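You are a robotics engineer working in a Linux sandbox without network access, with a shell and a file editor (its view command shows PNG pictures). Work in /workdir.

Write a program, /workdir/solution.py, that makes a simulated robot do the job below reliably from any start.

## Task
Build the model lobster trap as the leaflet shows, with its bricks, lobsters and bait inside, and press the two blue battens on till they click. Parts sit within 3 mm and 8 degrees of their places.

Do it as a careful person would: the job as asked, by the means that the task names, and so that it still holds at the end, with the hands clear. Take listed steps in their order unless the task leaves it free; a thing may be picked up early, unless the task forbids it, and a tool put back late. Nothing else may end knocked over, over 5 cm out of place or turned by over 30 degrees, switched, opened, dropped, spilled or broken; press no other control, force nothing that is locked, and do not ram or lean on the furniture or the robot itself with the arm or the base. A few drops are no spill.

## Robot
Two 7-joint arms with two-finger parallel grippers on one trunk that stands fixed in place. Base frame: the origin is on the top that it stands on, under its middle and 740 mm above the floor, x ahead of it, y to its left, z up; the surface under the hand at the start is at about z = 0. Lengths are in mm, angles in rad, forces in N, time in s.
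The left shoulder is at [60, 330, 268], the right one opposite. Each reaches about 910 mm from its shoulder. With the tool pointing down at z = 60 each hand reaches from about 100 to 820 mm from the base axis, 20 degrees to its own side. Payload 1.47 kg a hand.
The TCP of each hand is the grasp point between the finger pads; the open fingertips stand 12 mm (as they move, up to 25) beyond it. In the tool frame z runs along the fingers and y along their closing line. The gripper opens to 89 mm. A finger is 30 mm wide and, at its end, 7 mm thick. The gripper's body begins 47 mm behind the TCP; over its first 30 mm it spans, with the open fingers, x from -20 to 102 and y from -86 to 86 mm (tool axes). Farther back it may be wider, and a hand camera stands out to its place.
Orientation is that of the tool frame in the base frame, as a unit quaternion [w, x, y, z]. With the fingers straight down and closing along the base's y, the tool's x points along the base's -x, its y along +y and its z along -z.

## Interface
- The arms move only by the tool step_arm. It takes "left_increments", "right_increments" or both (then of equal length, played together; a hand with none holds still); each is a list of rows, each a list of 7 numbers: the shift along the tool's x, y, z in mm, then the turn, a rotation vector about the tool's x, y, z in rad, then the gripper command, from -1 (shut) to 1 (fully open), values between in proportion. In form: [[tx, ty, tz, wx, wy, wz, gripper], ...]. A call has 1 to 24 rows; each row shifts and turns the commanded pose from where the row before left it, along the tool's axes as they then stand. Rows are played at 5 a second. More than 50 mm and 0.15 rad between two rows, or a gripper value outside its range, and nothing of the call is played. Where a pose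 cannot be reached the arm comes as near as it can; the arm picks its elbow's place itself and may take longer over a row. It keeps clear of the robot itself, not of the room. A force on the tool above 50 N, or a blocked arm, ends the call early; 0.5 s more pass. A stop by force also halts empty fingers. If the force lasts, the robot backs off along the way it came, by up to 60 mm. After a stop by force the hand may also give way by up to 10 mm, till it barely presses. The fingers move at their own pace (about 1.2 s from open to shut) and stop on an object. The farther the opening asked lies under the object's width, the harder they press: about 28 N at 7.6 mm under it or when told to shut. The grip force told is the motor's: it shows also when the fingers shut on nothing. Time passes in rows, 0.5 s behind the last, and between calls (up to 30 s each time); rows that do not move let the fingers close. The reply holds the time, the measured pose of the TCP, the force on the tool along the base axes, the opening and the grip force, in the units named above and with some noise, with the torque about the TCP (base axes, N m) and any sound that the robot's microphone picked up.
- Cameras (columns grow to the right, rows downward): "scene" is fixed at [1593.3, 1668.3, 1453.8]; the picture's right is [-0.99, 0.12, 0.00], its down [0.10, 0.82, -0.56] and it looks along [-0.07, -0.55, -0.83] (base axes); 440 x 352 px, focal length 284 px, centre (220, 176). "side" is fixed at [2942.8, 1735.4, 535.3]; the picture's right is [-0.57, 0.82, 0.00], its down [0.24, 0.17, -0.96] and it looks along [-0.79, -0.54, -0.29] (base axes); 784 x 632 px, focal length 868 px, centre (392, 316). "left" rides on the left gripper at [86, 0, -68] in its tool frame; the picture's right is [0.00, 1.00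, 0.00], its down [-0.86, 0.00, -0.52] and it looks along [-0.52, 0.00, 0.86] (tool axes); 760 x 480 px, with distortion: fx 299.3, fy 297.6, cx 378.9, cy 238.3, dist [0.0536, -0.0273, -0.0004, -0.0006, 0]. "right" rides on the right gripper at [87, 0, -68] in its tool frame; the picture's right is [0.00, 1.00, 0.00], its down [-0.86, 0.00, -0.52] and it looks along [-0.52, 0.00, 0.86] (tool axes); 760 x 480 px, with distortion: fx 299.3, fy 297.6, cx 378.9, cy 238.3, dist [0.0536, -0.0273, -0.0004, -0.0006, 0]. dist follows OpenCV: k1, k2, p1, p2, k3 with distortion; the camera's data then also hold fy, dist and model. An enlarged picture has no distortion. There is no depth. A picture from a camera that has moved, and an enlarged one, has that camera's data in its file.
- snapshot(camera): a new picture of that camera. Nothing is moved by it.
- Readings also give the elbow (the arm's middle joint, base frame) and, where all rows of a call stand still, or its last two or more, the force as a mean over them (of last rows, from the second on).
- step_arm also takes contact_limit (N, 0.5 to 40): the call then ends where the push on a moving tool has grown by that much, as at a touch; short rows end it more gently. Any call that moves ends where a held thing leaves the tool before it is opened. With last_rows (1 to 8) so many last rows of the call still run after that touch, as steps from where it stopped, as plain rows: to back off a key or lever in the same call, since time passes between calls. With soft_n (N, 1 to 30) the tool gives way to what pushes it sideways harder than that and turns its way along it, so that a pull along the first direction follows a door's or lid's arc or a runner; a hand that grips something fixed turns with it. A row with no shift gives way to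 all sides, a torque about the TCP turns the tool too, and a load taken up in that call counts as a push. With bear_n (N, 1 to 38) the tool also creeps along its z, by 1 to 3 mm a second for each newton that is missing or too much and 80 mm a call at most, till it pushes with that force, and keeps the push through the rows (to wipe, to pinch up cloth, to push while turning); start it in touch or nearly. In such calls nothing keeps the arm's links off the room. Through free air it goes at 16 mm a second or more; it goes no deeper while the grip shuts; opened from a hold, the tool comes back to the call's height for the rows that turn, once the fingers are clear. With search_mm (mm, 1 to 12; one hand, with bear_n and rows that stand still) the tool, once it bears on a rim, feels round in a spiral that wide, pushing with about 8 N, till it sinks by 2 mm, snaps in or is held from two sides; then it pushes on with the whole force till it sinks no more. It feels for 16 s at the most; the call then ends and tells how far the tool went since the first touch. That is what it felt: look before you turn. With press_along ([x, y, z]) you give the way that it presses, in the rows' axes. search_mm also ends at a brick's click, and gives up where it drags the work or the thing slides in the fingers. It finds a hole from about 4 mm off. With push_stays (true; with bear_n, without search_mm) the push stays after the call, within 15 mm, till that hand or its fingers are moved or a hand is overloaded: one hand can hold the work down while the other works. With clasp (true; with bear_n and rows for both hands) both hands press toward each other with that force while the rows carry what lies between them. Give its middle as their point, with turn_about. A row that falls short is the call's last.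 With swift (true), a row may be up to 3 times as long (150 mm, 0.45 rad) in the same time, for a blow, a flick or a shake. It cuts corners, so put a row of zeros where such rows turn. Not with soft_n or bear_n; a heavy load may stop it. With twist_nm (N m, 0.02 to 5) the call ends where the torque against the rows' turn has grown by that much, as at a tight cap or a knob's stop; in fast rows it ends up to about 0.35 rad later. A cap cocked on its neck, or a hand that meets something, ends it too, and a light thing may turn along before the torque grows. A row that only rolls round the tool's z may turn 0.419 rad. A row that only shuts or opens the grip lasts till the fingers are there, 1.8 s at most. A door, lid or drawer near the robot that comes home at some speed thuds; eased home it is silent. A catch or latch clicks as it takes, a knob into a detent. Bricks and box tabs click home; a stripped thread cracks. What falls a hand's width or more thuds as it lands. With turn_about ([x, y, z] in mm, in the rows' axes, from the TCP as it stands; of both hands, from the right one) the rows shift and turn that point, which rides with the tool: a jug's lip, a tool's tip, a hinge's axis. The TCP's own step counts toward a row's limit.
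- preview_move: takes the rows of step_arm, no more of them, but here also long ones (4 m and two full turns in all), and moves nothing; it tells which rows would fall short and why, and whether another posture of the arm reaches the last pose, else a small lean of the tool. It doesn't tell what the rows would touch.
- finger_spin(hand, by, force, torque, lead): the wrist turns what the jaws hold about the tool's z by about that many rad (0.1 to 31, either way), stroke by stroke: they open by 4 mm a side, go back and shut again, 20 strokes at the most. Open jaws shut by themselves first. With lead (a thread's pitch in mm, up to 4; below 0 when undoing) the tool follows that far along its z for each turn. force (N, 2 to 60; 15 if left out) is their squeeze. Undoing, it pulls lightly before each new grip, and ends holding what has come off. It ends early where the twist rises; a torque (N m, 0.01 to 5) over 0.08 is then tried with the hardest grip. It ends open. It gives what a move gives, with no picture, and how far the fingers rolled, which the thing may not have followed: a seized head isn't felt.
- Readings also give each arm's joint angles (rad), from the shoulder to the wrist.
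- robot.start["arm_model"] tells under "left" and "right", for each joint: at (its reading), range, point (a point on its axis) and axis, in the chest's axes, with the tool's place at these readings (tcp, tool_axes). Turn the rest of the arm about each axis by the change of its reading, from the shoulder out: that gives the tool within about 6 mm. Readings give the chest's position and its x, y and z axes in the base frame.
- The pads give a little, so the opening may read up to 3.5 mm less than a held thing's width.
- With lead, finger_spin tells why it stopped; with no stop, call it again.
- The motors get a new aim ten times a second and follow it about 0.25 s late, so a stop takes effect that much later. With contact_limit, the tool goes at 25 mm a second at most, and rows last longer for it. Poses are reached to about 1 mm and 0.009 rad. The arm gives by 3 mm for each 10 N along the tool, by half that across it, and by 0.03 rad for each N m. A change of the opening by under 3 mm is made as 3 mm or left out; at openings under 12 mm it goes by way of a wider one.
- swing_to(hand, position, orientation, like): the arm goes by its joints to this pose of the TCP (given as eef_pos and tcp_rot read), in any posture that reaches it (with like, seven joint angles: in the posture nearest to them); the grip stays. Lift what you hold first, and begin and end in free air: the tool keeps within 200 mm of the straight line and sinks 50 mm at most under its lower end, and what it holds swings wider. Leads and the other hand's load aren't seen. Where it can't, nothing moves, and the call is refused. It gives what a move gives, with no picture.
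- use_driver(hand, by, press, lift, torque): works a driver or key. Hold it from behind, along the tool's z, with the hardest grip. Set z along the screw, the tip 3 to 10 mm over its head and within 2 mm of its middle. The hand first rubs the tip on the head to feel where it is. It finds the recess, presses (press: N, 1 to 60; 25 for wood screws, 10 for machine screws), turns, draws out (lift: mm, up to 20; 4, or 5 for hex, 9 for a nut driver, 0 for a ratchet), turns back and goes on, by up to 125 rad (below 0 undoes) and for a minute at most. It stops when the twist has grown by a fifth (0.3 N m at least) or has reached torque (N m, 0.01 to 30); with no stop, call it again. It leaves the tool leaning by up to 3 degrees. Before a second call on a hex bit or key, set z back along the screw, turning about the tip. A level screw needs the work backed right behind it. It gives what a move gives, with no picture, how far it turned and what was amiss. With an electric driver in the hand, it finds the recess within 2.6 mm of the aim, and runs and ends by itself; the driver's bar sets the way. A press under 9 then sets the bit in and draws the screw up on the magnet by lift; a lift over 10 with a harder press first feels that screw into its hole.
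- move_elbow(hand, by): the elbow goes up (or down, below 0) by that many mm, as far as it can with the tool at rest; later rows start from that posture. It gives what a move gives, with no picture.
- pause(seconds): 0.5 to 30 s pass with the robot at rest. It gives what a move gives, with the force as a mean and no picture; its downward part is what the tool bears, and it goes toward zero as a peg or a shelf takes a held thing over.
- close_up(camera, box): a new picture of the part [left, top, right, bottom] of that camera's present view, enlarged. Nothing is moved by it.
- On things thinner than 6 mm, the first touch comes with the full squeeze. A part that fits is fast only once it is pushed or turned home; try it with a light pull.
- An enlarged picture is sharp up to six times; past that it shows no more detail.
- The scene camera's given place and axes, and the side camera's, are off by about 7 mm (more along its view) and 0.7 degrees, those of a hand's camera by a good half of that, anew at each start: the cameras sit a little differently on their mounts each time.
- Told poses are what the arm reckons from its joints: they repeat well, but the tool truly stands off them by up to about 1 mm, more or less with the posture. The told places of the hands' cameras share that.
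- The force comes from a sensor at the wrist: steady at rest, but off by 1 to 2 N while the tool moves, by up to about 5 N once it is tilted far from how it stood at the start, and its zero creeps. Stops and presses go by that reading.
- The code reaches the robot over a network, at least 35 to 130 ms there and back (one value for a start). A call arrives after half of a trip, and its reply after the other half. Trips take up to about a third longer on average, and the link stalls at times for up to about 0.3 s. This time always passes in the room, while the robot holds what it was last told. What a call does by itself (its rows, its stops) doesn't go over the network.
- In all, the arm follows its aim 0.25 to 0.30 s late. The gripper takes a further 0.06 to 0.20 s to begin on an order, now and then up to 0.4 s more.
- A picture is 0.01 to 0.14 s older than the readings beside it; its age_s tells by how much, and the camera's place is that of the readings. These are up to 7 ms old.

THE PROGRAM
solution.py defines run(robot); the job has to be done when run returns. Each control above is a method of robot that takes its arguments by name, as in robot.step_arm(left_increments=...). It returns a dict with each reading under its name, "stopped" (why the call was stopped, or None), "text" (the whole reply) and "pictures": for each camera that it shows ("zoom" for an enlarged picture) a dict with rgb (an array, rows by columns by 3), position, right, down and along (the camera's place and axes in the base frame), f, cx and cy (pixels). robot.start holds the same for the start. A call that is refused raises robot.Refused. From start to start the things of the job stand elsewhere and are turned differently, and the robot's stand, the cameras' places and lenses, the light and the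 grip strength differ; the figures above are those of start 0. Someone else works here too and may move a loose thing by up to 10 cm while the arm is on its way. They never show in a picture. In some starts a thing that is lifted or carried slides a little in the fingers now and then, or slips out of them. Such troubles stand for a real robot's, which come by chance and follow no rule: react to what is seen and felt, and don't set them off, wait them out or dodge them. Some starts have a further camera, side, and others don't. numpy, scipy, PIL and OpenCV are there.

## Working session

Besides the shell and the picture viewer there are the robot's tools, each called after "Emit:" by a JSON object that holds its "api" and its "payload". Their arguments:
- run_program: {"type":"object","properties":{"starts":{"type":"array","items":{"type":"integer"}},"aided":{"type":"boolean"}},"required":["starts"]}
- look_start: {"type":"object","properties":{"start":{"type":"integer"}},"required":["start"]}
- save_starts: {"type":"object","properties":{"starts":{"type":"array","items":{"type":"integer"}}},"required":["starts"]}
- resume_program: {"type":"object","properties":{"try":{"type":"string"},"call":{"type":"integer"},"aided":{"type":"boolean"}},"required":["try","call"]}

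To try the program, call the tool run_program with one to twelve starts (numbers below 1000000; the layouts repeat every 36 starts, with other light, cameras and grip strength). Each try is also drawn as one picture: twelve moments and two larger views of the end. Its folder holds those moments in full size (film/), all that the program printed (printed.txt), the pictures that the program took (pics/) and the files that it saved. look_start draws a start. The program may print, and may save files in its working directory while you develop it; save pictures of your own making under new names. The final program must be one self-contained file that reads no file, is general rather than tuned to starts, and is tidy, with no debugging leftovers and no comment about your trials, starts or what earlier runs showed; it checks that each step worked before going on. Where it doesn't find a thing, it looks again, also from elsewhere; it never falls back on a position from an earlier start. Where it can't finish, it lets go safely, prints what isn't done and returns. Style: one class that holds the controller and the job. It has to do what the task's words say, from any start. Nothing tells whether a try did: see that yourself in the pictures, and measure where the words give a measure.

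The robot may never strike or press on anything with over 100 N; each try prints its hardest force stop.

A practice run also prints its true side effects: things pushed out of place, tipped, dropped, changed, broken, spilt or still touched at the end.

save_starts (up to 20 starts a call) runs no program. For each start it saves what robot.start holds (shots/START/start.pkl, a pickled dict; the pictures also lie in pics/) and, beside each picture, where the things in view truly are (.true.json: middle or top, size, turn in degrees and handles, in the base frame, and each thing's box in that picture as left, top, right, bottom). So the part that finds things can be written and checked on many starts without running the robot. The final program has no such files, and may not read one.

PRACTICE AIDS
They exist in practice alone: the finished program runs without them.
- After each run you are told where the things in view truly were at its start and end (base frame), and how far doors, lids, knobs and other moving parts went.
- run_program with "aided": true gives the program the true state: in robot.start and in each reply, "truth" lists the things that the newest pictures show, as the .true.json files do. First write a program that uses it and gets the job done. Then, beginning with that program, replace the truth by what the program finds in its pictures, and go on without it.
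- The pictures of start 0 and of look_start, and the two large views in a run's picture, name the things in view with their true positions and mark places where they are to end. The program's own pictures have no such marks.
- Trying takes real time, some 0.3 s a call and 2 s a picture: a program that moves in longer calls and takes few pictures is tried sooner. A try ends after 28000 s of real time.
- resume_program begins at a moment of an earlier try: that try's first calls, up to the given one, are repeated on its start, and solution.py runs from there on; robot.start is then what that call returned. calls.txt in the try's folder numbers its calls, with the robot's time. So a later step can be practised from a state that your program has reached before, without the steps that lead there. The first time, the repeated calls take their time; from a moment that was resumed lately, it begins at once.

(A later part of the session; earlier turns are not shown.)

```bash
cd /workdir && cat src/d_sight.py
```

```text
# ---------------------------------------------------------------- pictures

# log(red / green), log(blue / green) and their spreads
COLOURS = {"wood": (0.22, -0.40, 0.12, 0.17), "shaded wood": (0.35, -0.95, 0.1, 0.3), "brick": (0.66, -0.37, 0.13, 0.17),
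           "lobster": (1.05, -0.3, 0.28, 0.3), "bead": (0.6, -0.92, 0.11, 0.27), "buoy": (0.11, -1.3, 0.1, 0.45),
           "batten": (-0.6, 0.45, 0.22, 0.2), "tray": (-0.26, -0.16, 0.12, 0.12), "table": (-0.18, 0.16, 0.12, 0.12),
           "paper": (0.0, -0.07, 0.07, 0.11)}


def view_of(picture, blockers):
    """An undistorted picture with its camera; blockers are bodies (shape, pose, growth) that may stand in the way."""
    told = pose(picture["position"], upright(np.transpose([picture[axis] for axis in ("right", "down", "along")])))
    smooth = cv2.GaussianBlur(picture["rgb"].astype(np.float32), (0, 0), 0.9)
    return Record(smooth=smooth, told=told, pose=told, f=picture["f"], blockers=blockers, maps={}, cast=np.zeros(2),
                  centre=np.array([picture["cx"], picture["cy"]]) - 0.5)


def edge_field(smooth):
    """The strength of edges times the cosine and the sine of twice their normal's direction."""
    root = np.sqrt(smooth + 20)
    gx, gy = (cv2.Sobel(root, cv2.CV_32F, *order, scale=0.125) for order in ((1, 0), (0, 1)))
    cosine, sine = (gx * gx - gy * gy) @ np.ones(3, np.float32), (gx * gy) @ np.full(3, 2, np.float32)
    return cv2.merge([cosine, sine]) / (np.hypot(cosine, sine) + 0.12)[..., None]


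def edge_map(view, level):
    """The view's edge field, blurred and shrunk by two to the power of level."""
    if level not in view.maps:
        view.maps[level] = cv2.pyrDown(edge_map(view, level - 1)) if level else edge_field(view.smooth)
    return view.maps[level]


def chroma(image):
    red, green, blue = np.log(cv2.split(image + 6))
    return red - green, blue - green


def colour_cast(views):
    """By how much a camera shifts the colours, judged from the table's."""
    pixels = np.vstack([np.dstack(chroma(view.smooth[::8, ::8])).reshape(-1, 2) for view in views]) - COLOURS["table"][:2]
    cast = np.zeros(2)
    for _ in range(25):
        weights = np.exp(-0.5 * np.minimum(((pixels - cast) ** 2).sum(1) / 0.06 ** 2, 60))
        cast = weights @ pixels / weights.sum()
    return np.clip(cast, -0.2, 0.2)


def colour_map(view, colours):
    """How likely (0 to 255) each pixel is to have one of the colours."""
    if "wood" not in view.maps:
        red, blue = (plane - float(cast) for plane, cast in zip(chroma(view.smooth), view.cast))
        likely = [np.exp(-0.5 * np.minimum(((red - a) / da) ** 2 + ((blue - b) / db) ** 2, 60))
                  for a, b, da, db in COLOURS.values()]
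        scale = 255 / (sum(likely) + 0.003)
        view.maps.update((name, (each * scale).astype(np.uint8)) for name, each in zip(COLOURS, likely))
    return sum(view.maps[name] for name in colours)


def sample(image, pixels):
    return cv2.remap(image, np.asarray(pixels, np.float32), None, cv2.INTER_LINEAR, borderMode=cv2.BORDER_REPLICATE)


def project(view, points):
    """Pixels and depths of points in the base frame."""
    local = (points - view.pose[:3, 3]) @ view.pose[:3, :3]
    depth = np.maximum(local[..., 2], 1.0)
    return local[..., :2] / depth[..., None] * view.f + view.centre, depth


def in_picture(view, points):
    pixels, depth = project(view, points)
    return ((pixels > 5) & (pixels < np.array(view.smooth.shape[1::-1]) - 6)).all(-1) & (depth > 20)


def hidden(eye, points, bodies):
    """Which points lie behind or inside one of the bodies, given as (shape, pose, growth)."""
    def passing(start, rays, middle, reach):
        nearest = np.clip(rays @ (middle - start) / (rays * rays).sum(1), 0, 1)
        return ((start - middle + rays * nearest[:, None]) ** 2).sum(1) < reach ** 2

    result = np.zeros(len(points), bool)
    for form, where, growth in bodies:
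        start, rays = apply(invert(where), eye), (points - eye) @ where[:3, :3]
        index = np.flatnonzero(~result & passing(start, rays, form.middle, form.radius + 2 * abs(growth)))
        for part in form.solids if len(index) else ():
            height = part.planes[:, :3] @ start + part.planes[:, 3] - growth
            slope = part.planes[:, :3] @ rays[index].T
            cut = -height[:, None] / np.where(np.abs(slope) < 1e-9, 1e-9, slope)
            enter, leave = np.where(slope <= -1e-9, cut, 0).max(0), np.where(slope <= -1e-9, 1, cut).min(0)
            result[index] |= np.maximum(enter, 0) < np.minimum(leave, 1)
    return result


def facing_edges(form, eye):
    """The edge points of a shape that would show from a place in its own frame."""
    towards = eye - form.edges[:, :3]
    first, second = ((towards * form.edges[:, k:k + 3]).sum(1) > 0 for k in (6, 9))
    return np.flatnonzero(np.where(form.edges[:, 12] > 0, first | second, first ^ second))


def mouths(edges):
    """Edge points, with the rims of holes raised to their faces."""
    return edges[:, :3] + edges[:, 6:9] * edges[:, 13:]


def visible_edges(view, form, where, others, most):
    """Indices of the edge points that the view shows, up to about the number given."""
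    eye = view.pose[:3, 3]
    index = facing_edges(form, apply(invert(where), eye))
    index = thinned(index[in_picture(view, apply(where, form.edges[index, :3]))], 2 * most)
    bodies = [(form, where, -0.25)] + others + view.blockers
    return index[~hidden(eye, apply(where, mouths(form.edges[index])), bodies)]


def visible_inner(view, form, where, others):
    """The points inside a shape at which the view should show its colour."""
    points = apply(where, form.inner)
    return form.inner[in_picture(view, points) & ~hidden(view.pose[:3, 3], points, others + view.blockers)]


def pixel_slopes(view, where, local):
    """The pixels of a body's points, their depths, and how the pixels move with a twist of the body."""
    pixels, depth = project(view, apply(where, local))
    lens = np.concatenate([np.tile(np.eye(2) * view.f, (len(local), 1, 1)), (view.centre - pixels)[..., None]], 2)
    by_shift = lens / depth[:, None, None] @ view.pose[:3, :3].T @ where[:3, :3]
    return pixels, depth, np.concatenate([by_shift, np.cross(local[:, None], by_shift)], 2)


def edge_normals(slopes, edges):
    return unit((slopes[..., :3] @ edges[:, 3:6, None])[:, ::-1, 0]) * (-1, 1)


def doubled(normals):
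    return np.c_[normals[:, 0] ** 2 - normals[:, 1] ** 2, 2 * normals[:, 0] * normals[:, 1]].astype(np.float32)


# ---------------------------------------------------------------- fitting shapes to pictures

def evened(slopes):
    """Weights that favour the few edge points which alone pin down some way of moving."""
    lever = (slopes @ np.linalg.inv(slopes.T @ slopes + np.diag([3.0] * 3 + [3e3] * 3)) * slopes).sum(1)
    return 0.5 + 0.5 * lever / max(lever.mean(), 1e-9)


def pose_scores(form, where, twists, views, others, blur):
    """How well edges and colour agree with the views for each twist of a pose; blur is in mm."""
    edge, tint, edge_count, tint_count = 0, 0, 30, 10
    twists = twists.astype(np.float32)
    for view in views:
        edges = form.edges[visible_edges(view, form, where, others, 700 // (len(views) + 1))]
        if len(edges):
            pixels, depth, slopes = pixel_slopes(view, where, edges[:, :3])
            normals = edge_normals(slopes, edges)
            weights = evened((normals[:, None] @ slopes)[:, 0] * depth[:, None] / view.f)
            level = int(np.clip(np.rint(np.log2(blur * view.f / np.median(depth))), 0, 5))
            moved = (twists @ slopes.reshape(-1, 6).T.astype(np.float32) + pixels.ravel()) / 2 ** level
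            field = sample(edge_map(view, level), moved.reshape(len(twists), -1, 2))
            edge = edge + field.reshape(len(twists), -1) @ (doubled(normals) * weights[:, None]).ravel()
            edge_count += len(edges)
        inner = thinned(visible_inner(view, form, where, others), 60)
        if len(inner):
            pixels, _, slopes = pixel_slopes(view, where, inner)
            moved = (twists @ slopes.reshape(-1, 6).T + pixels.ravel()).reshape(len(twists), -1, 2)
            tint = tint + sample(colour_map(view, form.colours), moved).sum(1) / 255
            tint_count += len(inner)
    return np.zeros(len(twists)) + edge / edge_count + 0.4 * tint / tint_count


def search_pose(form, start, views, others, sigma):
    """The best pose found by ever narrower random draws; sigma maps normal draws to twists of the start."""
    rng = np.random.default_rng(0)
    extent = np.linalg.norm(sigma[:3]) + 0.5 * form.radius * np.linalg.norm(sigma[3:])
    rounds = int(np.clip(np.log(max(extent, 0.1) / 0.5) / np.log(1.7), 1, 8))
    where, parents, offset = start, np.zeros((1, 6)), np.zeros(6)
    for stage in range(rounds):
        scale = 1.3 / 1.7 ** stage
        count = 900 if stage == 0 else 400
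        draws = np.vstack([parents, parents[np.arange(count) % len(parents)] + scale * rng.normal(size=(count, 6))])
        scores = pose_scores(form, where, (draws - offset) @ sigma.T, views, others, 0.1 * extent * scale)
        parents = draws[np.argsort(0.003 * (draws ** 2).sum(1) - scores)[:max(3, 14 - 3 * stage)]]
        where, offset = twisted(where, sigma @ (parents[0] - offset)), parents[0]
    return where


def nearest_edges(view, colours, pixels, normals, spread):
    """For each edge point, the offset in pixels to the likeliest edge in the picture, and that edge's merit."""
    reach = int(np.clip(2.5 * np.median(spread), 3, 40))
    steps = np.arange(-reach - 2, reach + 3)
    across = pixels[:, None] + normals[:, None] * steps[None, :, None]
    along = normals[:, None, ::-1] * (-1, 1)
    colour = sum(sample(view.smooth, across + along * k) for k in (-1.5, 0, 1.5)) / 3
    change = np.linalg.norm(colour[:, 2:] - colour[:, :-2], axis=2)
    strength = change / (2 * np.sqrt(colour.mean((1, 2))[:, None] + 20))
    left, middle, right = strength[:, :-2], strength[:, 1:-1], strength[:, 2:]
    tint = sample(colour_map(view, colours), across) / 255
    merit = np.where((middle >= left) & (middle > right) & (middle > 0.25), middle / (middle + 0.8), 0)
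    merit = merit * (0.15 + 0.85 * np.maximum(tint[:, :-4], tint[:, 4:]))
    offset = steps[2:-2] + 0.5 * (right - left) / np.maximum(2 * middle - left - right, 1e-6)
    best = (merit * np.exp(-0.5 * np.minimum((offset / spread[:, None]) ** 2, 50))).argmax(1)
    rows = np.arange(len(best))
    return np.where(merit[rows, best] > 0, offset[rows, best], 0), merit[rows, best]


def edge_equations(view, form, where, index, spread_mm):
    """Misses (mm) of a shape's edges in a view, their weights, and their slopes for a twist of the shape."""
    edges = form.edges[index]
    pixels, depth, slopes = pixel_slopes(view, where, edges[:, :3])
    normals, scale = edge_normals(slopes, edges), view.f / depth
    spread = np.maximum(spread_mm * scale, 0.8)
    offset, merit = nearest_edges(view, form.colours, pixels, normals, spread)
    weight = merit / (1 + (offset / spread) ** 2) ** 2 / (0.3 ** 2 + (0.6 / scale) ** 2)
    return Record(miss=offset / scale, weight=weight, slope=(normals[:, None] @ slopes)[:, 0] / scale[:, None],
                  found=np.minimum(merit / 0.4, 1) * (np.abs(offset) < np.maximum(0.6 * scale, 1.1)))


def fit_pose(form, start, views, others, sigma):
    """Moves a shape onto its edges in the views, from a start whose doubt is sigma (as in search_pose).

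    Gives the pose, the share of visible edges found, their number, the share of its colour, and the weight of
    the evidence for twists of the pose.
    """
    where, evidence, found = search_pose(form, start, views, others, sigma), np.zeros((6, 6)), np.zeros(0)
    trust = np.linalg.inv(sigma @ sigma.T + np.diag([1e-6] * 3 + [1e-10] * 3))
    for stage, spread in enumerate((1.0, 0.8, 0.6, 0.5, 0.4, 0.35)):
        if stage % 3 == 0:
            indices = [visible_edges(view, form, where, others, 1600 // (len(views) + 1)) for view in views]
        sets = [edge_equations(view, form, where, index, spread) for view, index in zip(views, indices) if len(index)]
        if sets:
            evidence = sum((e.slope.T * e.weight) @ e.slope for e in sets) / 6
            pull = trust @ twist_between(where, start) + sum((e.slope.T * e.weight) @ e.miss for e in sets) / 6
            where = twisted(where, np.linalg.solve(trust + evidence, pull))
            found = np.concatenate([e.found * evened(e.slope) for e in sets])
    inner = [(view, apply(where, visible_inner(view, form, where, others))) for view in views]
    tint = [value for view, points in inner if len(points)
            for value in sample(colour_map(view, form.colours), project(view, points)[0][None])[0]]
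    return Record(pose=where, share=found.sum() / (len(found) + 5), count=len(found),
                  tint=np.mean(tint) / 255 if tint else 0.0, evidence=evidence)


def insight(form, where, eye, bodies):
    """The weight of the evidence for twists of a shape's pose that a picture from a place would give."""
    local = apply(invert(where), eye)
    edges = form.edges[thinned(facing_edges(form, local), 80)]
    edges = edges[~hidden(eye, apply(where, mouths(edges)), bodies)]
    normals = unit(np.cross(edges[:, 3:6], edges[:, :3] - local))
    slopes = np.c_[normals, np.cross(edges[:, :3], normals)]
    return slopes.T @ slopes / (1 + np.linalg.norm(local) / 200) ** 2


def doubt(where, shift, rise, spin, tilt, about=None):
    """The sigma of a pose that is unsure sideways, in height, about the vertical and in tilt, round a point of it."""
    back = where[:3, :3].T
    sigma = np.zeros((6, 6))
    sigma[:3, :3], sigma[3:, 3:] = back * (shift, shift, rise), back * (tilt, tilt, spin)
    if about is not None:
        sigma[:3, 3:] = np.cross(about, sigma[3:, 3:].T).T
    return sigma


# ---------------------------------------------------------------- finding shapes on the table

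CELL = 2.5


def free_pixels(view):
    """1 where no blocker stands before the camera."""
    height, width = view.smooth.shape[:2]
    if "free" not in view.maps:
        pixels = np.dstack(np.meshgrid(np.arange(4, width, 8), np.arange(4, height, 8)))
        rays = np.c_[(pixels.reshape(-1, 2) - view.centre) / view.f, np.ones(pixels.size // 2)]
        free = ~hidden(view.pose[:3, 3], apply(view.pose, 300 * rays), view.blockers).reshape(pixels.shape[:2])
        view.maps["free"] = cv2.erode(free.astype(np.float32), None)
    return cv2.resize(view.maps["free"], (width, height))


def plan_view(views, area, z, colours):
    """Edge field and colour share of the level plane at z as the views agree on it, over the box round an area
    (a convex outline); columns run along x."""
    (x0, y0), (x1, y1) = area.min(0), area.max(0)
    size = int((x1 - x0) / CELL), int((y1 - y0) / CELL)
    total, weights = 0, 0.3
    for view in views:
        lens = np.array([[view.f, 0, view.centre[0]], [0, view.f, view.centre[1]], [0, 0, 1]])
        plane = lens @ invert(view.pose)[:3] @ np.array([[CELL, 0, x0], [0, CELL, y0], [0, 0, z], [0, 0, 1]])
        step = view.f * CELL / max(view.pose[2, 3] - z, 50)
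        stack = cv2.merge([view.smooth, colour_map(view, colours) / np.float32(255)])
        stack, free = (cv2.warpPerspective(image, plane, size, flags=cv2.INTER_LINEAR | cv2.WARP_INVERSE_MAP)
                       for image in (cv2.blur(stack, (int(step) | 1,) * 2), free_pixels(view)))
        ahead = plane[2, 0] * np.arange(size[0]) + plane[2, 1] * np.arange(size[1])[:, None] + plane[2, 2] > 50
        weight = cv2.erode(free * ahead, None)[..., None]
        total = total + weight * np.dstack([edge_field(np.ascontiguousarray(stack[..., :3])), stack[..., 3] - 0.5])
        weights = weights + weight
    return (total / weights).astype(np.float32)


def table_outline(views, area):
    """The outline of the table's top, a little widened."""
    top = (plan_view(views, area, 0, ("table", "tray"))[..., 2] > 0.1).astype(np.uint8)
    top = cv2.dilate(cv2.erode(top, np.ones((5, 5))), np.ones((17, 17)))
    _, labels, stats, _ = cv2.connectedComponentsWithStats(top)
    sizes = stats[1:, cv2.CC_STAT_AREA]
    cells = np.argwhere(np.isin(labels, 1 + np.flatnonzero(sizes > 0.15 * sizes.max(initial=0))))[:, ::-1]
    return area.min(0) + CELL * cv2.convexHull(np.float32(cells))[:, 0] if len(cells) else area


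def top_view(form, rest):
    """What shows of a resting shape from above: level edges (place, normal), and points of its top."""
    eye = apply(rest, form.middle) + Z * 1e5
    edges = form.edges[facing_edges(form, apply(invert(rest), eye))]
    edges = edges[~hidden(eye, apply(rest, mouths(edges)), [(form, rest, -0.25)])]
    tangents = edges[:, 3:6] @ rest[:3, :3].T
    level = np.abs(tangents[:, 2]) < 0.7
    ground = relief([(form, shifted(rest, Z * 100))], eye, form.radius, CELL, 0)
    top = np.c_[ground.corner + CELL * np.argwhere(ground.heights > 0), ground.heights[ground.heights > 0] - 100]
    return apply(rest, edges[level, :3]), unit(np.cross(Z, tangents[level])), top


def sightings(form, rest, period, views, area, most, blur):
    """Likely poses of a shape that lies as in rest, shifted and turned on the table, the best first."""
    points, normals, top = top_view(form, rest)
    plan = cv2.GaussianBlur(plan_view(views, area, np.median(points[:, 2]), form.hue), (0, 0), blur)
    corner, middle = area.min(0), apply(rest, form.middle) * (1, 1, 0)
    inside = cv2.fillConvexPoly(np.zeros(plan.shape[:2], np.float32), ((area - corner) / CELL).astype(np.int32), 1)
    if ((plan[..., 2] + 0.5) * inside).max() < 0.3:
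        return []
    reach = np.linalg.norm((points - middle)[:, :2], axis=1).max()
    half = int(reach / CELL) + 3
    plan = cv2.copyMakeBorder(plan, half, half, half, half, cv2.BORDER_CONSTANT)
    found = []
    for yaw in np.linspace(0, period, int(period * reach / (7 * blur)) + 1, endpoint=False):
        spin = pose(yaw=yaw) @ pose(-middle)
        template = np.zeros((2 * half + 1, 2 * half + 1, 3), np.float32)
        for places, channels, values in ((points, slice(0, 2), doubled(normals @ spin[:3, :3].T)), (top, 2, 0.7)):
            columns, rows = np.rint(apply(spin, places)[:, :2] / CELL).astype(int).T + half
            np.add.at(template[..., channels], (rows, columns), values / len(places))
        score = cv2.matchTemplate(plan, template, cv2.TM_CCORR) * inside
        rows, columns = np.nonzero((score == cv2.dilate(score, np.ones((7, 7)))) & (score > 0.15))
        for k in np.argsort(-score[rows, columns])[:most]:
            place = (corner[0] + CELL * columns[k], corner[1] + CELL * rows[k], 0)
            found.append((score[rows[k], columns[k]], pose(place) @ spin @ rest))
    return sorted(found, key=lambda item: -item[0])


def pose_gap(sort, first, second):
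    """How far (mm) a part's corners lie apart in two poses, in its nearest like turn."""
    corners = sort.shape.corners * (0, 0, 1) if sort.round else sort.shape.corners
    return min(np.linalg.norm(apply(first @ flip, corners) - apply(second, corners), axis=1).max() for flip in sort.flips)


def overlap(form, where, bodies):
    """Whether a shape, without its pegs, runs well into one of the bodies."""
    points = np.vstack([form.inner, thinned(form.edges[:, :3], 300)])
    points = apply(where, points[points[:, 2] >= 0])
    for body, place, *_ in bodies:
        if np.linalg.norm(apply(place, body.middle) - apply(where, form.middle)) < body.radius + form.radius:
            depth = depth_in(body.solids, apply(invert(place), points))
            if (depth > 1.5).mean() > 0.02 or (depth > -2).mean() > 0.6:
                return True
    return False


def standing_doubt(sort, where, shift, loose):
    """The sigma of a thing on the table; a loose one may also lean."""
    spin = 0 if sort.round and abs(where[2, 2]) > 0.9 else min(1.3 * shift / sort.shape.radius, 0.2)
    rise, tilt = (4, min(7 / sort.shape.radius, 0.25)) if loose else (0.3, 0.004)
    return doubt(where, shift, rise, spin, tilt, sort.shape.middle)


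def held_doubt(sort, held, slide):
    """The sigma of a part that may have slid between the pads; held is its pose in the tool's axes."""
    wobble = 0.04 if sort.name == "lobster" else 0.01
    pitch = slide * min(1.5 / sort.shape.radius, 0.025)
    return doubt(held, 1, 1, 1, 1, invert(held)[:3, 3]) * (slide, 0.6, slide, wobble, pitch, wobble)


def grade(fit):
    return fit.share + 0.4 * fit.tint


def settle(sort, fit, views, others):
    """A freely fitted part, refitted as lying in one of its resting ways where the views allow that."""
    middle, options = apply(fit.pose, sort.shape.middle), []
    for rest in sort.usual + sort.fallen:
        for flip in sort.flips:
            axes = (fit.pose @ flip)[:3, :3]
            if sort.round and abs(rest[2, 2]) < 0.5:
                axes = axes @ turn(Z * (np.arctan2(axes[2, 1], axes[2, 0]) - np.arctan2(rest[2, 1], rest[2, 0])))
            up = axes @ rest[2, :3]
            height = apply(rest, sort.shape.middle)[2]
            if up[2] > 0.97 and abs(height - middle[2]) < 4:
                axes = turn(unit(np.cross(up, Z)) * np.arccos(min(up[2], 1))) @ axes
                options.append((up[2], pose(np.r_[middle[:2], height] - axes @ sort.shape.middle, axes)))
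    if options:
        start = max(options, key=lambda option: option[0])[1]
        flat = fit_pose(sort.shape, start, views, others, standing_doubt(sort, start, 1.5, False))
        if grade(flat) > grade(fit) - 0.04:
            return flat
    return fit


def locate(sort, count, rests, views, area, others):
    """The best fits of up to count things of a sort that run into none of the other bodies."""
    form, starts = sort.shape, []
    blur, shift = (0.6, 2.4) if sort.seats else (1.8, 13)
    for rest in rests:
        upright_ = abs(rest[2, 2]) > 0.9
        mirrored = any(np.allclose((rest @ flip @ invert(rest))[:3, :3], turn(Z * np.pi), atol=0.01) for flip in sort.flips)
        period = 0 if sort.round and upright_ else np.pi if mirrored else 2 * np.pi
        picked = []
        for score, where in sightings(form, rest, period, views, area, 3 * count + 6, blur)[:300]:
            if all(pose_gap(sort, where, earlier) > 8 + 0.1 * form.radius for _, earlier in picked):
                if not overlap(form, where, others):
                    picked.append((score, where))
                    if len(picked) == 2 * count + 2:
                        break
        starts += picked
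    loose, fits = form.radius < 75 and form.colours != WOOD, []
    for _, where in sorted(starts, key=lambda start: -start[0])[:3 * count + 3]:
        fit = fit_pose(form, where, views, others, standing_doubt(sort, where, shift, loose))
        fits.append(settle(sort, fit, views, others) if loose else fit)
    chosen = []
    for fit in sorted(fits, key=grade, reverse=True):
        if not overlap(form, fit.pose, others + [(form, earlier.pose) for earlier in chosen]):
            chosen.append(fit)
    return chosen


def mount_errors(sights, floor):
    """The twists by which the two cameras sit off their told places, and the floor's pose.

    Sights are (hand, told camera pose, the floor's fit in that picture).
    """
    hands = sorted({hand for hand, _, _ in sights})
    weights = []
    for _, told, fit in sights:
        step = invert(fit.pose) @ told
        carry = np.block([[step[:3, :3], np.cross(step[:3, 3], step[:3, :3].T).T], [np.zeros((3, 3)), step[:3, :3]]])
        arm = carry * np.repeat([0.4, 0.0008], 3)
        weights.append(np.linalg.cholesky(np.linalg.inv(np.linalg.inv(fit.evidence + np.eye(6) * 1e-4) + arm @ arm.T)).T)

    def misses(values):
        mounts, place = dict(zip(hands, values[3:].reshape(-1, 6))), twisted(floor, np.r_[values[:2], 0, 0, 0, values[2]])
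        rows = [weight @ twist_between(fit.pose, told @ invert(twisted(told, mounts[hand])) @ place)
                for (hand, told, fit), weight in zip(sights, weights)]
        return np.concatenate(rows + [mount / np.repeat([4, 0.008], 3) / 2 for mount in mounts.values()])

    scales = np.r_[1, 1, 0.005, np.tile(np.repeat([1, 0.002], 3), len(hands))]
    values = least_squares(misses, np.zeros(len(scales)), x_scale=scales, loss="soft_l1").x
    return dict(zip(hands, values[3:].reshape(-1, 6))), twisted(floor, np.r_[values[:2], 0, 0, 0, values[2]])
```

```bash
cd /workdir && grep -il "click" runs/012_start*/* 2>/dev/null; ls runs/012_start11 | head -40; grep -n "fit_in batten" runs/012_start11/log.txt; awk '/fit_in batten/{f=1} f' runs/012_start11/log.txt | cut -c1-210 | head -75
```

```text
runs/012_start0/solution.py
runs/012_start1/solution.py
runs/012_start10/solution.py
runs/012_start11/solution.py
runs/012_start2/solution.py
runs/012_start5/solution.py
runs/012_start6/solution.py
runs/012_start8/solution.py
calls.txt
film
film.png
fits.pkl
log.txt
pics
printed.txt
solution.py
state109.pkl
state121.pkl
state143.pkl
state164.pkl
state186.pkl
state211.pkl
state232.pkl
state254.pkl
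state275.pkl
state298.pkl
state320.pkl
state343.pkl
state365.pkl
state386.pkl
state427.pkl
state45.pkl
state67.pkl
state88.pkl
605:386 761 85 1341  fit_in batten [-115.    0.  110.]
659:427 815 88 1543  fit_in batten [115.   0. 110.]
386 761 85 1341  fit_in batten [-115.    0.  110.]
386 761 86 1342   plan ('left', np.float64(0.49), 16, 26, array([435.91, 464.18,  23.15]), 'tip', np.float64(112.0), array([ 0.,  0., -1.]))
386 761 86 1342   pick  [-115.    0.  120.]
387 767 86 1348    > step l 19  [435.2 463.8 157.9] e [-0.7  0.4  1.4] F [-0.2 -0.2  0.2] g 25.5 
387 767 86 1348    watch right batten [424.55  90.87 120.  ] [ -0.     0.   -16.99]
388 769 86 1350     > step r 8  [552.1 -15.5 267. ] e [-1.  -0.5 -0.2] F [-0.5 -1.2  0.2] g 88.9 
389 769 86 1351    #191 batten [143] sh 0.86 ti 0.82 n 198 d [-0.7   0.55  0.05] deg [-0.    0.03  0.08]
390 774 86 1355    > step l 19 8 [435.1 464.5  64.6] e [-0.1  0.2  0.5] F [-0.1 -0.2  0.1] g 25.5 
391 774 86 1356    #192 batten [144] sh 0.63 ti 0.46 n 198 d [-0.05  0.03  0.04] deg [-0.    0.03  0.05]
392 775 86 1357    > step l 2 8 [435.2 464.3  59.1] e [ 0.   0.5 -0. ] F [-0.3  0.   0. ] g 25.5 
393 776 86 1359    > step l 4 8 [435.2 465.6  45. ] e [ 0.  -0.8  0.2] F [0.3 0.  0. ] g 25.5 
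394 778 86 1362    > step l 1  [435.3 465.6  44.9] e [ 0.1 -0.8  0.3] F [-0.2 -0.2 -0.1] g 16.1 
395 780 86 1369    > step l 11  [433.8 465.9 162.2] e [-1.4 -1.1 -0.2] F [ 0.1 -0.1 -0.2] g 16.1 
395 780 86 1369   insert [-115.    0.  120.]
396 784 87 1377    > step l 17  [425.1  91.4 162.7] e [-0.6 -0.5 -0.7] F [-0.1 -0.1 -0.4] g 16.1 
398 784 87 1380    #193 trap [146] sh 0.69 ti 0.81 n 670 d [-0.6   1.16  0.14] deg [-0.07  0.01 -0.02]
398 784 87 1380    #194 trap [145] sh 0.64 ti 0.63 n 481 d [ 0.3  -1.39  0.56] deg [-0.2  -0.02 -0.01]
398 784 87 1380    #195 batten [145, 146] sh 0.91 ti 0.81 n 333 d [ 0.12 -0.51  1.46] deg [ 0.01 -0.11  0.13]
398 784 87 1380    #196 batten [145, 146] sh 0.92 ti 0.81 n 329 d [ 0.1  -0.63  1.73] deg [ 0.07 -0.09  0.14]
399 786 87 1383    > step l 3 8 [424.6  92.3 152.3] e [-0.7 -0.4 -0.1] F [-0.1  0.  -0.1] g 16.1 
401 786 87 1386    #197 trap [147, 148] sh 0.70 ti 0.71 n 706 d [-0.01 -0.05 -0.13] deg [-0.1   0.01  0.01]
401 786 87 1386    #198 batten [147, 148] sh 0.82 ti 0.83 n 329 d [-0.04 -0.48  0.2 ] deg [-0.12 -0.09 -0.11]
401 786 87 1386    #199 batten [147, 148] sh 0.82 ti 0.83 n 329 d [-0.04 -0.54  0.25] deg [-0.12 -0.08 -0.12]
402 788 87 1389    > step l 3 8 [425.   91.8 146.6] e [ 0.3 -0.8 -0.2] F [ 0.   0.  -0.1] g 16.1 
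403 789 87 1399    > step l 5 6 [424.   91.8 139.1] e [ 0.3  0.2 -4.7] F [ 0.3 -0.7  0.6] g 16.1 stopped in row 5 (left hand): TOUCH
404 791 87 1411    > step l 5 12 [424.4  91.6 138.2] e [ 0.5 -0.2 -6.3] F [ 0.1 -1.7  0.4] g 16.1 heard: snap | stopped in row 5 (left hand): TOUCH
404 791 87 1411    release left
405 792 87 1415     > step l 1  [423.1  91.9 138. ] e [-0.2  1.3  0.2] F [ 0.1  0.2 -0.2] g 20.3 
406 794 87 1417     > step l 6  [423.5  92.2 160.1] e [-0.6  0.9  0. ] F [-0.2  0.1  0. ] g 20.3 
406 794 87 1417   press left 
407 795 87 1418    > step l 1  [423.5  92.2 160. ] e [-0.6  0.9  0.1] F [ 0.  -0.1 -0.1] g 0.0 
408 796 87 1420    > step l 2 8 [424.6  90.4 152.6] e [ 0.  -0.2 -0.5] F [-0.4  0.1  0. ] g 0.0 
409 798 87 1426    > step l 8 6 [424.9  90.5 148.2] e [ -0.   -0.4 -11.1] F [-0.1 -0.2  0.2] g 0.0 stopped in row 6 (left hand): TOUCH
410 799 87 1432    > step l 2  [425.   90.5 148.1] e [ 0.  -0.1 -1.4] F [-0.4  0.1  2.6] g 0.0 
411 800 87 1438    > step l 2  [425.1  90.4 148.1] e [ 0.1 -0.2 -2.9] F [-0.8  2.   6.5] g 0.0 
412 801 87 1444    > step l 2  [425.5  90.6 148. ] e [-0.1 -0.6 -4.3] F [-1.   2.3  8.1] g 0.0 
413 802 87 1450    > step l 2  [426.5  90.2 148. ] e [ 0.3 -1.6 -5.8] F [-1.3  3.  11.6] g 0.0 
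414 803 87 1457    > step l 2  [427.   90.2 148.1] e [ 0.3 -2.1 -7.4] F [-1.9  2.3 13.2] g 0.0 
415 804 87 1466    > step l 2  [426.9  90.2 148.1] e [ 0.3 -2.  -8.9] F [-2.8  4.2 17.3] g 0.0 
416 805 87 1474    > step l 2  [427.   90.1 148.1] e [  0.4  -2.1 -10.4] F [-3.8  4.9 19.1] g 0.0 
417 806 87 1483    > step l 2  [427.1  90.  148.1] e [  0.5  -2.2 -11.9] F [-4.4  4.3 22.1] g 0.0 
418 807 87 1490    > step l 2  [427.3  89.9 148.1] e [  0.6  -2.4 -13.4] F [-5.1  4.7 24.1] g 0.0 
419 808 87 1497    > step l 2  [427.8  89.7 148.3] e [  0.8  -2.9 -15.1] F [-6.9  5.6 27.9] g 0.0 
420 809 87 1504    > step l 2  [428.   89.7 148.3] e [  0.8  -3.1 -16.6] F [-7.8  6.4 30.2] g 0.0 
421 810 87 1512    > step l 2  [428.1  89.6 148.3] e [  0.9  -3.2 -18.1] F [-8.4  8.4 33.7] g 0.0 
422 811 87 1520    > step l 2  [428.2  89.5 148.3] e [  1.   -3.3 -19.6] F [-9.2  9.  35.8] g 0.0 
423 812 87 1527    > step l 2  [428.2  89.5 148.2] e [  1.   -3.3 -21. ] F [-9.6  8.5 38.8] g 0.0 
424 814 87 1539    > step l 8  [427.8  89.8 163.2] e [-0.3  0.4 -0. ] F [-0.3  0.  -0.1] g 0.0 
425 815 87 1540    > step l 2  [427.8  89.9 163.1] e [-0.4  0.4  0.1] F [-0.1 -0.1  0.1] g 0.0 
425 815 87 1540   confirm left  [-115.    0.  120.]
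427 815 88 1543    #200 trap [150] sh 0.67 ti 0.78 n 598 d [-0.01  1.66 -0.15] deg [-0.05 -0.01  0.05]
427 815 88 1543    #201 trap [149] sh 0.65 ti 0.64 n 504 d [ 0.62 -1.44  0.47] deg [-0.09 -0.02  0.03]
427 815 88 1543    #202 batten [149, 150] sh 0.87 ti 0.93 n 349 d [ 0.32 -0.71  1.85] deg [-0.25 -1.19 -0.05]
427 815 88 1543  STATE 427 rss 313
427 815 88 1543  fit_in batten [115.   0. 110.]
427 815 88 1543   plan ('left', np.float64(0.54), 16, 26, array([435.83, 414.36,  23.57]), 'tip', np.float64(112.0), array([-0.  ,  0.04, -1.  ]))
427 815 88 1543   pick  [115.   0. 120.]
428 821 88 1548    > step l 17  [434.9 413.9 158.5] e [-0.9 -0.4  0.9] F [ 0.  -0.1  0. ] g 25.9 
428 821 88 1548    watch right batten [654.65  79.82 120.  ] [ -0.     0.   -16.99]
429 826 88 1554     > step r 24  [480.5   1.4 291.8] e [-21.5 -14.1  16.7] F [-0.7 -1.1  0. ] g 88.9 
430 829 88 1557     > step r 12  [451.7   7.3 301.6] e [-0.8  1.3 -0.4] F [-0.7 -1.1 -0.3] g 88.9 
431 829 88 1558    #203 batten [151] sh 0.89 ti 0.85 n 198 d [-0.48  0.49  0.02] deg [0.   0.02 0.08]
432 834 88 1562    > step l 19 8 [434.7 413.7  65.6] e [-0.7  0.2  0.2] F [-0.5 -0.2  0.1] g 25.9 
433 834 88 1563    #204 batten [152] sh 0.74 ti 0.58 n 198 d [-0.24  0.21  0.06] deg [-0.    0.05 -0.17]
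434 835 88 1565    > step l 2 8 [435.1 413.7  60.3] e [-0.   0.4 -0.4] F [-0.3 -0.3 -0.1] g 25.9 
435 836 88 1566    > step l 5 8 [435.3 414.1  45.3] e [0.2 0.1 0.3] F [-0.2 -0.1  0.1] g 25.9 
436 838 88 1569    > step l 1  [435.4 414.1  45.5] e [0.3 0.  0.1] F [-0.5 -0.1  0.4] g 16.1 
437 840 88 1576    > step l 11  [435.7 414.  162.2] e [0.6 0.1 0.2] F [-0.1 -0.1 -0.2] g 16.1 
437 840 88 1576   insert [115.   0. 120.]
438 845 89 1585    > step l 17  [653.8  79.4 160.8] e [0.5 0.8 1.2] F [-0.3 -0.2 -0.1] g 16.1 
440 845 89 1588    #205 trap [154] sh 0.73 ti 0.75 n 651 d [0.24 1.19 0.28] deg [-0.1  -0.03 -0.07]
440 845 89 1588    #206 trap [153] sh 0.65 ti 0.66 n 490 d [-0.31 -0.75 -0.26] deg [-0.13 -0.03  0.03]
440 845 89 1588    #207 batten [153, 154] sh 0.94 ti 0.90 n 339 d [ 0.15 -0.06  0.59] deg [-0.1  -0.13  0.02]
440 845 89 1588    #208 batten [153, 154] sh 0.94 ti 0.90 n 339 d [ 0.14 -0.13  0.71] deg [-0.16 -0.11  0.03]
441 846 89 1591    > step l 2 8 [654.8  80.2 152.6] e [ 0.3 -0.4 -0. ] F [-0.2  0.1 -0.2] g 16.1 
```

```bash
cd /workdir && ls runs/ && grep -h ">" runs/012_start*/log.txt | sed -E 's/.* g [0-9.]+ ?//' | cut -c1-160 | sed -E 's/[0-9.]+/N/g' | sort | uniq -c | sort -rn | head -20; tail -5 runs/012_start11/calls.txt; cat runs/012_start11/printed.txt | head
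```

```text
003_start0
004_start3
005_start0
006_start0
007_start0
007_start4
008_start0
009_start0
009_start1
009_start10
009_start11
009_start2
009_start3
009_start4
009_start5
009_start6
009_start7
009_start8
009_start9
010_start0
011_start0
011_start2
011_start4
012_start0
012_start1
012_start10
012_start11
012_start2
012_start5
012_start6
012_start8
   1616 
     28 stopped in row N (left hand): TOUCH
      8 stopped in row N (right hand): TOUCH
      3 heard: snap
      2 the right upper arm leant on something, up to N N
      1 the right tool went since the first touch: [-N, N, -N] | stopped in row N (right hand): it sank and bears again, or is held from two sides; the commanded
      1 the left tool went since the first touch: [-N, -N, -N]
      1 stopped in row N (right hand): the held thing left the tool; the commanded pose is now the measured one
      1 right hand out of reach, approached as far as the arm can: row N (row N: the arm is stretched; short by N mm and N rad)
      1 heard: thud | stopped in row N (left hand): the held thing left the tool; the commanded pose is now the measured one
      1 heard: snap | stopped in row N (left hand): TOUCH
467 875.1 s step_arm
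468 875.2 s close_up
469 875.2 s close_up
470 879.9 s step_arm
471 884.5 s step_arm
```

```bash
cd /workdir && grep -n "heard\|leant\|left the tool\|first touch\|out of reach" runs/012_start*/log.txt | cut -c1-260; awk '/fit_in batten/{f=1} f' runs/012_start11/log.txt | cut -c1-170 | sed -n '76,120p'
```

```text
runs/012_start1/log.txt:290:193 417 59 753    > step r 12  [ 386.7 -245.3  232. ] e [-0.6  0.3 -0.3] F [-0.1  0.2  0.5] g 0.0 stopped in row 12 (right hand): the held thing left the tool; the commanded pose is now the measured one
runs/012_start10/log.txt:628:409 753 93 1531    > step l 2  [ 474.1 -149.8  147.4] e [ -0.2   1.4 -10.6] F [-4.   1.8 16.6] g 0.0 heard: snap
runs/012_start10/log.txt:760:504 895 100 1971    > step l 2  [474.   79.6 147.7] e [  1.    1.6 -11.1] F [-6.   2.4 22.5] g 0.0 heard: snap
runs/012_start11/log.txt:494:316 646 78 1121    > step r 9 6 [537.9  69.2 129.7] e [ 0.1  0.7 -1.5] F [-1.1 -2.2  2.7] g 17.8 the right upper arm leant on something, up to 6 N
runs/012_start11/log.txt:496:317 647 78 1125     > step r 1  [537.7  69.2 127.7] e [0.3 0.7 0.5] F [-0.5 -0.9  0.4] g 23.1 the right upper arm leant on something, up to 5 N
runs/012_start11/log.txt:630:404 791 87 1411    > step l 5 12 [424.4  91.6 138.2] e [ 0.5 -0.2 -6.3] F [ 0.1 -1.7  0.4] g 16.1 heard: snap | stopped in row 5 (left hand): TOUCH
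runs/012_start11/log.txt:705:464 871 89 1719    > step l 2  [660.5  79.4 148. ] e [  0.3  -3.4 -18.2] F [-4.3  1.9 23.3] g 0.0 heard: snap
runs/012_start5/log.txt:167:115 290 51 582    > step l 4  [490.3  70.5  42.3] e [-4.  -1.3  6.1] F [1.9 1.2 6.2] g 18.9 the left tool went since the first touch: [-1.3, -3.1, -0.1]
runs/012_start5/log.txt:289:198 443 59 873    > step r 4  [602.6  23.4 104.3] e [ 4.5 -3.5 12.4] F [ 0.6 -0.1  0.8] g 4.9 the right tool went since the first touch: [-3.3, 4.9, -12.3] | stopped in row 4 (right hand): it sank and bears again, or is held from tw
runs/012_start6/log.txt:79:56 171 44 305    > step l 17  [506.2  45.6 160.9] e [0.3 0.8 1. ] F [0.4 0.2 0.2] g 0.0 heard: thud | stopped in row 16 (left hand): the held thing left the tool; the commanded pose is now the measured one
runs/012_start6/log.txt:85:58 178 44 313    > step r 15  [631.4 -63.2 290.8] e [26.2  3.2 81.1] F [-0.4 -0.1  0. ] g 88.8 right hand out of reach, approached as far as the arm can: row 11 (row 11: the arm is stretched; short by 26.0 mm and 0.0 rad)
443 846 89 1593    #209 trap [155, 156] sh 0.73 ti 0.68 n 749 d [-0.05 -0.11 -0.07] deg [-0.04 -0.03  0.1 ]
443 846 89 1593    #210 batten [155, 156] sh 0.81 ti 0.91 n 338 d [-0.05  0.06  0.11] deg [-0.16 -0.09  0.07]
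443 846 89 1593    #211 batten [155, 156] sh 0.81 ti 0.91 n 338 d [-0.05  0.06  0.12] deg [-0.18 -0.09  0.07]
444 848 89 1597    > step l 3 8 [654.3  80.9 147.2] e [-0.4  0.1 -0.2] F [ 0.  -0.3 -0.1] g 16.1 
445 849 89 1605    > step l 5 6 [655.2  80.6 139.7] e [-0.1 -0.8 -4.8] F [-0.7  0.8  5.2] g 16.1 
446 851 89 1616    > step l 5 12 [656.   79.8 139.7] e [ 0.7 -1.6 -7.3] F [-1.5  1.7 12.8] g 16.1 
446 851 89 1616    release left
447 852 89 1624     > step l 1  [656.1  80.  139.8] e [ 0.5 -1.7 -7.4] F [-0.5 -0.3 -0.1] g 20.3 
448 854 89 1630     > step l 7  [653.1  80.1 155.3] e [0.5 1.3 4.7] F [-0.4 -0.3  0.1] g 20.3 
448 854 89 1630   press left 
449 856 89 1631    > step l 1  [653.1  80.1 155.3] e [0.5 1.3 4.7] F [-0.3 -0.5  0.2] g 0.0 
450 856 89 1632    > step l 1 8 [656.6  80.2 153.4] e [-0.4 -0.3 -0.7] F [-0.3 -0.6  0.1] g 0.0 
451 858 89 1639    > step l 8 6 [657.2  79.9 149.3] e [ -0.1  -0.9 -11.6] F [-0.4 -0.3  0.7] g 0.0 stopped in row 6 (left hand): TOUCH
452 859 89 1646    > step l 2  [657.4  80.  149.2] e [-0.1 -0.2 -1.4] F [-0.3  0.3  3.2] g 0.0 
453 860 89 1652    > step l 2  [657.5  80.  149.2] e [-0.1 -0.3 -2.9] F [-0.5 -0.6  4.3] g 0.0 
454 861 89 1658    > step l 2  [657.3  80.  149.2] e [-0.1 -0.1 -4.4] F [-0.1 -0.2  5. ] g 0.0 
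455 862 89 1664    > step l 2  [657.8  79.6 149. ] e [ 0.3 -0.6 -5.7] F [-0.9  0.3  7.7] g 0.0 
456 863 89 1670    > step l 2  [658.1  79.5 149. ] e [ 0.3 -0.9 -7.2] F [-1.   0.4  9.1] g 0.0 
457 864 89 1675    > step l 2  [659.1  79.4 148.9] e [ 0.4 -1.9 -8.6] F [-1.3  0.6 11.4] g 0.0 
458 865 89 1681    > step l 2  [658.8  79.4 148.9] e [  0.4  -1.6 -10.1] F [-1.3  0.5 12.1] g 0.0 
459 866 89 1686    > step l 2  [659.2  79.4 148.9] e [  0.4  -2.1 -11.6] F [-1.5  0.8 14.5] g 0.0 
460 867 89 1693    > step l 2  [659.5  79.4 148.9] e [  0.4  -2.4 -13.1] F [-2.   1.1 15.8] g 0.0 
461 868 89 1699    > step l 2  [659.8  79.3 148.9] e [  0.4  -2.7 -14.6] F [-3.5  1.7 18.6] g 0.0 
462 869 89 1705    > step l 2  [659.5  79.3 148.8] e [  0.4  -2.4 -16. ] F [-2.3  1.2 19.2] g 0.0 
463 870 89 1712    > step l 2  [660.   79.2 148.7] e [  0.5  -2.9 -17.4] F [-3.5  1.8 21.5] g 0.0 
464 871 89 1719    > step l 2  [660.5  79.4 148. ] e [  0.3  -3.4 -18.2] F [-4.3  1.9 23.3] g 0.0 heard: snap
465 872 89 1726    > step l 2  [660.7  79.3 148. ] e [  0.4  -3.6 -19.7] F [-4.3  2.1 24.3] g 0.0 
466 874 89 1736    > step l 7  [660.   79.4 162.9] e [-0.1  0.7  0.1] F [-0.3 -0.3 -0.1] g 0.0 
467 875 89 1737    > step l 2  [659.8  79.3 163. ] e [ 0.   0.9 -0. ] F [-0.2 -0.3 -0.2] g 0.0 
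467 875 89 1737   confirm left  [115.   0. 120.]
469 875 90 1739    #212 trap [158] sh 0.73 ti 0.70 n 623 d [ 0.47  1.11 -0.06] deg [ 0.05 -0.04 -0.1 ]
469 875 90 1739    #213 trap [157] sh 0.65 ti 0.63 n 503 d [ 0.22 -0.97  0.09] deg [-0.12 -0.01  0.05]
469 875 90 1739    #214 batten [157, 158] sh 0.83 ti 0.99 n 365 d [ 0.83 -0.52  2.34] deg [-0.25 -0.79 -0.21]
469 875 90 1739  park left
470 880 90 1745   > step l 19  [380.9 520.7 380.9] e [ 0.4 -1.1 -0.9] F [-0.2 -0.6  0.1] g 0.0 
470 880 90 1745  park right
471 884 90 1750   > step r 19  [ 374.9 -517.5  383.4] e [ 2.5 -5.1 -3.4] F [-0.6 -1.   0. ] g 88.9 
471 884 90 1750  END rss 313
```

```bash
cd /workdir && awk '/fit_in batten/{f=1} f' runs/012_start10/log.txt | cut -c1-170 | grep -v "locate" | sed -n '20,75p'
```

```text
391 733 92 1421    > step l 3 8 [ 472.2 -148.2  151.6] e [-0.8  0.5  0.1] F [0.  0.  0.4] g 16.0 
393 733 92 1423    #192 trap [144, 145] sh 0.73 ti 0.79 n 636 d [ 0.04  0.18 -0.12] deg [ 0.08 -0.01 -0.12]
393 733 93 1423    #193 batten [144, 145] sh 0.77 ti 0.76 n 330 d [ 0.14 -0.27  0.22] deg [-0.24  0.19  0.05]
393 733 93 1423    #194 batten [144, 145] sh 0.77 ti 0.76 n 330 d [ 0.15 -0.27  0.24] deg [-0.24  0.21  0.05]
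394 734 93 1428    > step l 3 8 [ 472.9 -147.3  145.3] e [ 0.3 -0.1  0.4] F [ 0.1 -0.3  0.6] g 16.0 
395 736 93 1440    > step l 5 6 [ 473.  -148.   139.5] e [ 0.4  0.5 -5.8] F [0.1 0.1 1. ] g 16.0 stopped in row 5 (left hand): TOUCH
396 738 93 1453    > step l 6 12 [ 473.2 -147.9  139.2] e [ 0.6  0.4 -8. ] F [-0.6  0.1 11. ] g 16.0 
396 738 93 1453    release left
397 739 93 1460     > step l 1  [ 473.  -147.7  139.3] e [ 0.4  0.2 -8.1] F [ 0.1 -0.1  0.4] g 20.4 
398 741 93 1465     > step l 7  [ 472.5 -147.   159.8] e [-0.1 -0.4  0.4] F [ 0.  -0.1  0.2] g 20.4 
398 741 93 1465   press left 
399 743 93 1466    > step l 1  [ 472.4 -147.   159.8] e [-0.2 -0.4  0.4] F [ 0.  -0.2  0.4] g 0.0 
400 744 93 1467    > step l 2 8 [ 473.7 -147.5  153. ] e [-0.2 -0.6 -0.6] F [0.1 0.  0.5] g 0.0 
401 745 93 1475    > step l 8 6 [ 474.3 -148.3  148.8] e [  0.4   0.1 -11.4] F [ 0.4 -0.1  1.2] g 0.0 stopped in row 6 (left hand): TOUCH
402 746 93 1482    > step l 2  [ 474.3 -148.4  148.8] e [-0.   0.1 -1.5] F [-0.1 -0.1  2.8] g 0.0 
403 747 93 1489    > step l 2  [ 474.4 -148.8  148.7] e [ 0.1  0.5 -2.9] F [-1.   0.5  5.7] g 0.0 
404 748 93 1495    > step l 2  [ 474.4 -148.6  148.7] e [ 0.1  0.3 -4.4] F [-1.1  0.1  7. ] g 0.0 
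405 749 93 1502    > step l 2  [ 474.4 -148.8  148.6] e [ 0.1  0.5 -5.8] F [-2.2  0.8  9.8] g 0.0 
406 750 93 1509    > step l 2  [ 474.6 -149.2  148.4] e [ 0.3  0.8 -7.1] F [-2.6  0.9 11.2] g 0.0 
407 751 93 1517    > step l 2  [ 474.6 -149.6  148.4] e [ 0.3  1.2 -8.6] F [-3.1  1.1 13.3] g 0.0 
408 752 93 1524    > step l 2  [ 474.7 -149.7  148.3] e [  0.4   1.3 -10. ] F [-3.5  1.3 15. ] g 0.0 
409 753 93 1531    > step l 2  [ 474.1 -149.8  147.4] e [ -0.2   1.4 -10.6] F [-4.   1.8 16.6] g 0.0 heard: snap
410 754 93 1537    > step l 2  [ 474.1 -150.2  147.5] e [ -0.2   1.8 -12.2] F [-4.4  1.9 17.8] g 0.0 
411 755 93 1544    > step l 2  [ 474.1 -150.1  147.4] e [ -0.2   1.7 -13.6] F [-5.1  1.9 20.6] g 0.0 
412 756 93 1551    > step l 2  [ 474.3 -150.8  147.6] e [ -0.    2.4 -15.3] F [-5.9  3.  22. ] g 0.0 
413 757 93 1559    > step l 2  [ 474.3 -151.   147.6] e [ -0.    2.6 -16.8] F [-6.5  3.3 24.7] g 0.0 
414 758 93 1566    > step l 2  [ 474.3 -151.2  147.6] e [ -0.    2.8 -18.3] F [-7.1  3.7 26.1] g 0.0 
415 759 93 1573    > step l 2  [ 474.3 -151.5  147.6] e [ -0.    3.  -19.8] F [-7.4  3.4 28.7] g 0.0 
416 761 93 1584    > step l 7  [ 474.1 -151.1  163. ] e [-0.2 -0.4 -0.4] F [0.4 0.  0.3] g 0.0 
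417 762 93 1585    > step l 2  [ 473.9 -151.1  162.6] e [-0.4 -0.4 -0. ] F [0.3 0.1 0.3] g 0.0 
417 762 93 1585   confirm left  [-115.    0.  120.]
419 762 93 1587    #195 trap [147] sh 0.83 ti 0.76 n 495 d [ 0.09 -1.26 -0.4 ] deg [0.05 0.1  0.31]
419 762 93 1587    #196 trap [146] sh 0.62 ti 0.71 n 482 d [ 0.21  0.93 -0.18] deg [ 0.02  0.01 -0.19]
419 762 93 1587    #197 batten [146, 147] sh 0.82 ti 0.99 n 377 d [ 0.03 -0.81  2.74] deg [-2.78  0.04 -0.07]
419 762 93 1587   SETBACK the batten doesn't sit in its seat
419 762 93 1587  STATE 419 rss 311
419 762 93 1587  fit_in batten [-115.    0.  110.]
419 762 94 1588   plan ('right', np.float64(0.55), 16, 26, array([ 473.92, -148.57,  117.01]), 'tip', np.float64(112.0), array([-0.  , -0.05, -1.  ]))
419 762 94 1588   pick  [-115.    0.  120.]
419 762 94 1588    park left False
420 769 94 1597     > step l 24  [377.7 520.4 382.2] e [-0.8 -2.2 -2.2] F [ 0.4 -0.2  0.4] g 0.0 
421 774 94 1603    > step r 16  [ 473.9 -146.6  149.8] e [-0.1 -0.9 -0.1] F [-0.1 -0.5  0.4] g 26.0 
421 774 94 1603    watch left batten [ 473.67 -147.63  120.  ] [ -0.     0.   -16.99]
422 779 95 1609     > step l 18  [500.8  16.8 267. ] e [-0.5 -1.8 -0.4] F [ 0.3 -0.3  0.6] g 88.8 
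423 779 95 1610    #198 batten [148] sh 0.88 ti 0.85 n 198 d [ 0.95 -0.91  0.11] deg [ 0.    0.05 -0.08]
424 780 95 1611    > step r 2 8 [ 474.9 -148.9  159.4] e [-0.1  0.5  0.2] F [-0.5 -0.3  0.2] g 26.0 
425 780 95 1612    #199 batten [149] sh 0.91 ti 0.88 n 198 d [-0.25 -0.15  0.11] deg [ 0.    0.04 -0.02]
426 781 95 1613    > step r 2 8 [ 474.9 -148.6  153.2] e [ 0.2 -0.   0.5] F [-0.3 -0.5  0.5] g 26.0 
427 783 95 1615    > step r 5 8 [ 475.3 -148.3  139.6] e [ 0.6 -0.3 -0.4] F [-0.2 -0.4  0.6] g 26.0 
428 784 95 1621    > step r 1  [ 475.3 -148.2  139.6] e [ 0.6 -0.4 -0.4] F [-0.2 -0.2  0.4] g 16.4 
429 786 95 1633    > step r 6  [ 475.  -147.9  162.9] e [ 0.3 -0.7 -0.3] F [-0.3 -0.6 -1.4] g 16.0 
429 786 95 1633   insert [-115.    0.  120.]
430 788 95 1643    > step r 6  [ 473.8 -147.2  162. ] e [ 0.1 -0.4 -0. ] F [-0.1 -0.4 -1.6] g 16.0 
432 788 95 1645    #200 trap [151] sh 0.42 ti 0.77 n 657 d [-0.22 -0.72 -0.09] deg [ 0.02 -0.06  0.13]
432 788 95 1645    #201 trap [150] sh 0.42 ti 0.70 n 357 d [ 0.5  -0.34  0.2 ] deg [ 0.   -0.04 -0.05]
432 788 95 1645    #202 batten [150, 151] sh 0.62 ti 0.52 n 330 d [-0.2  -0.49 -0.16] deg [-0.13  0.22 -0.15]
```

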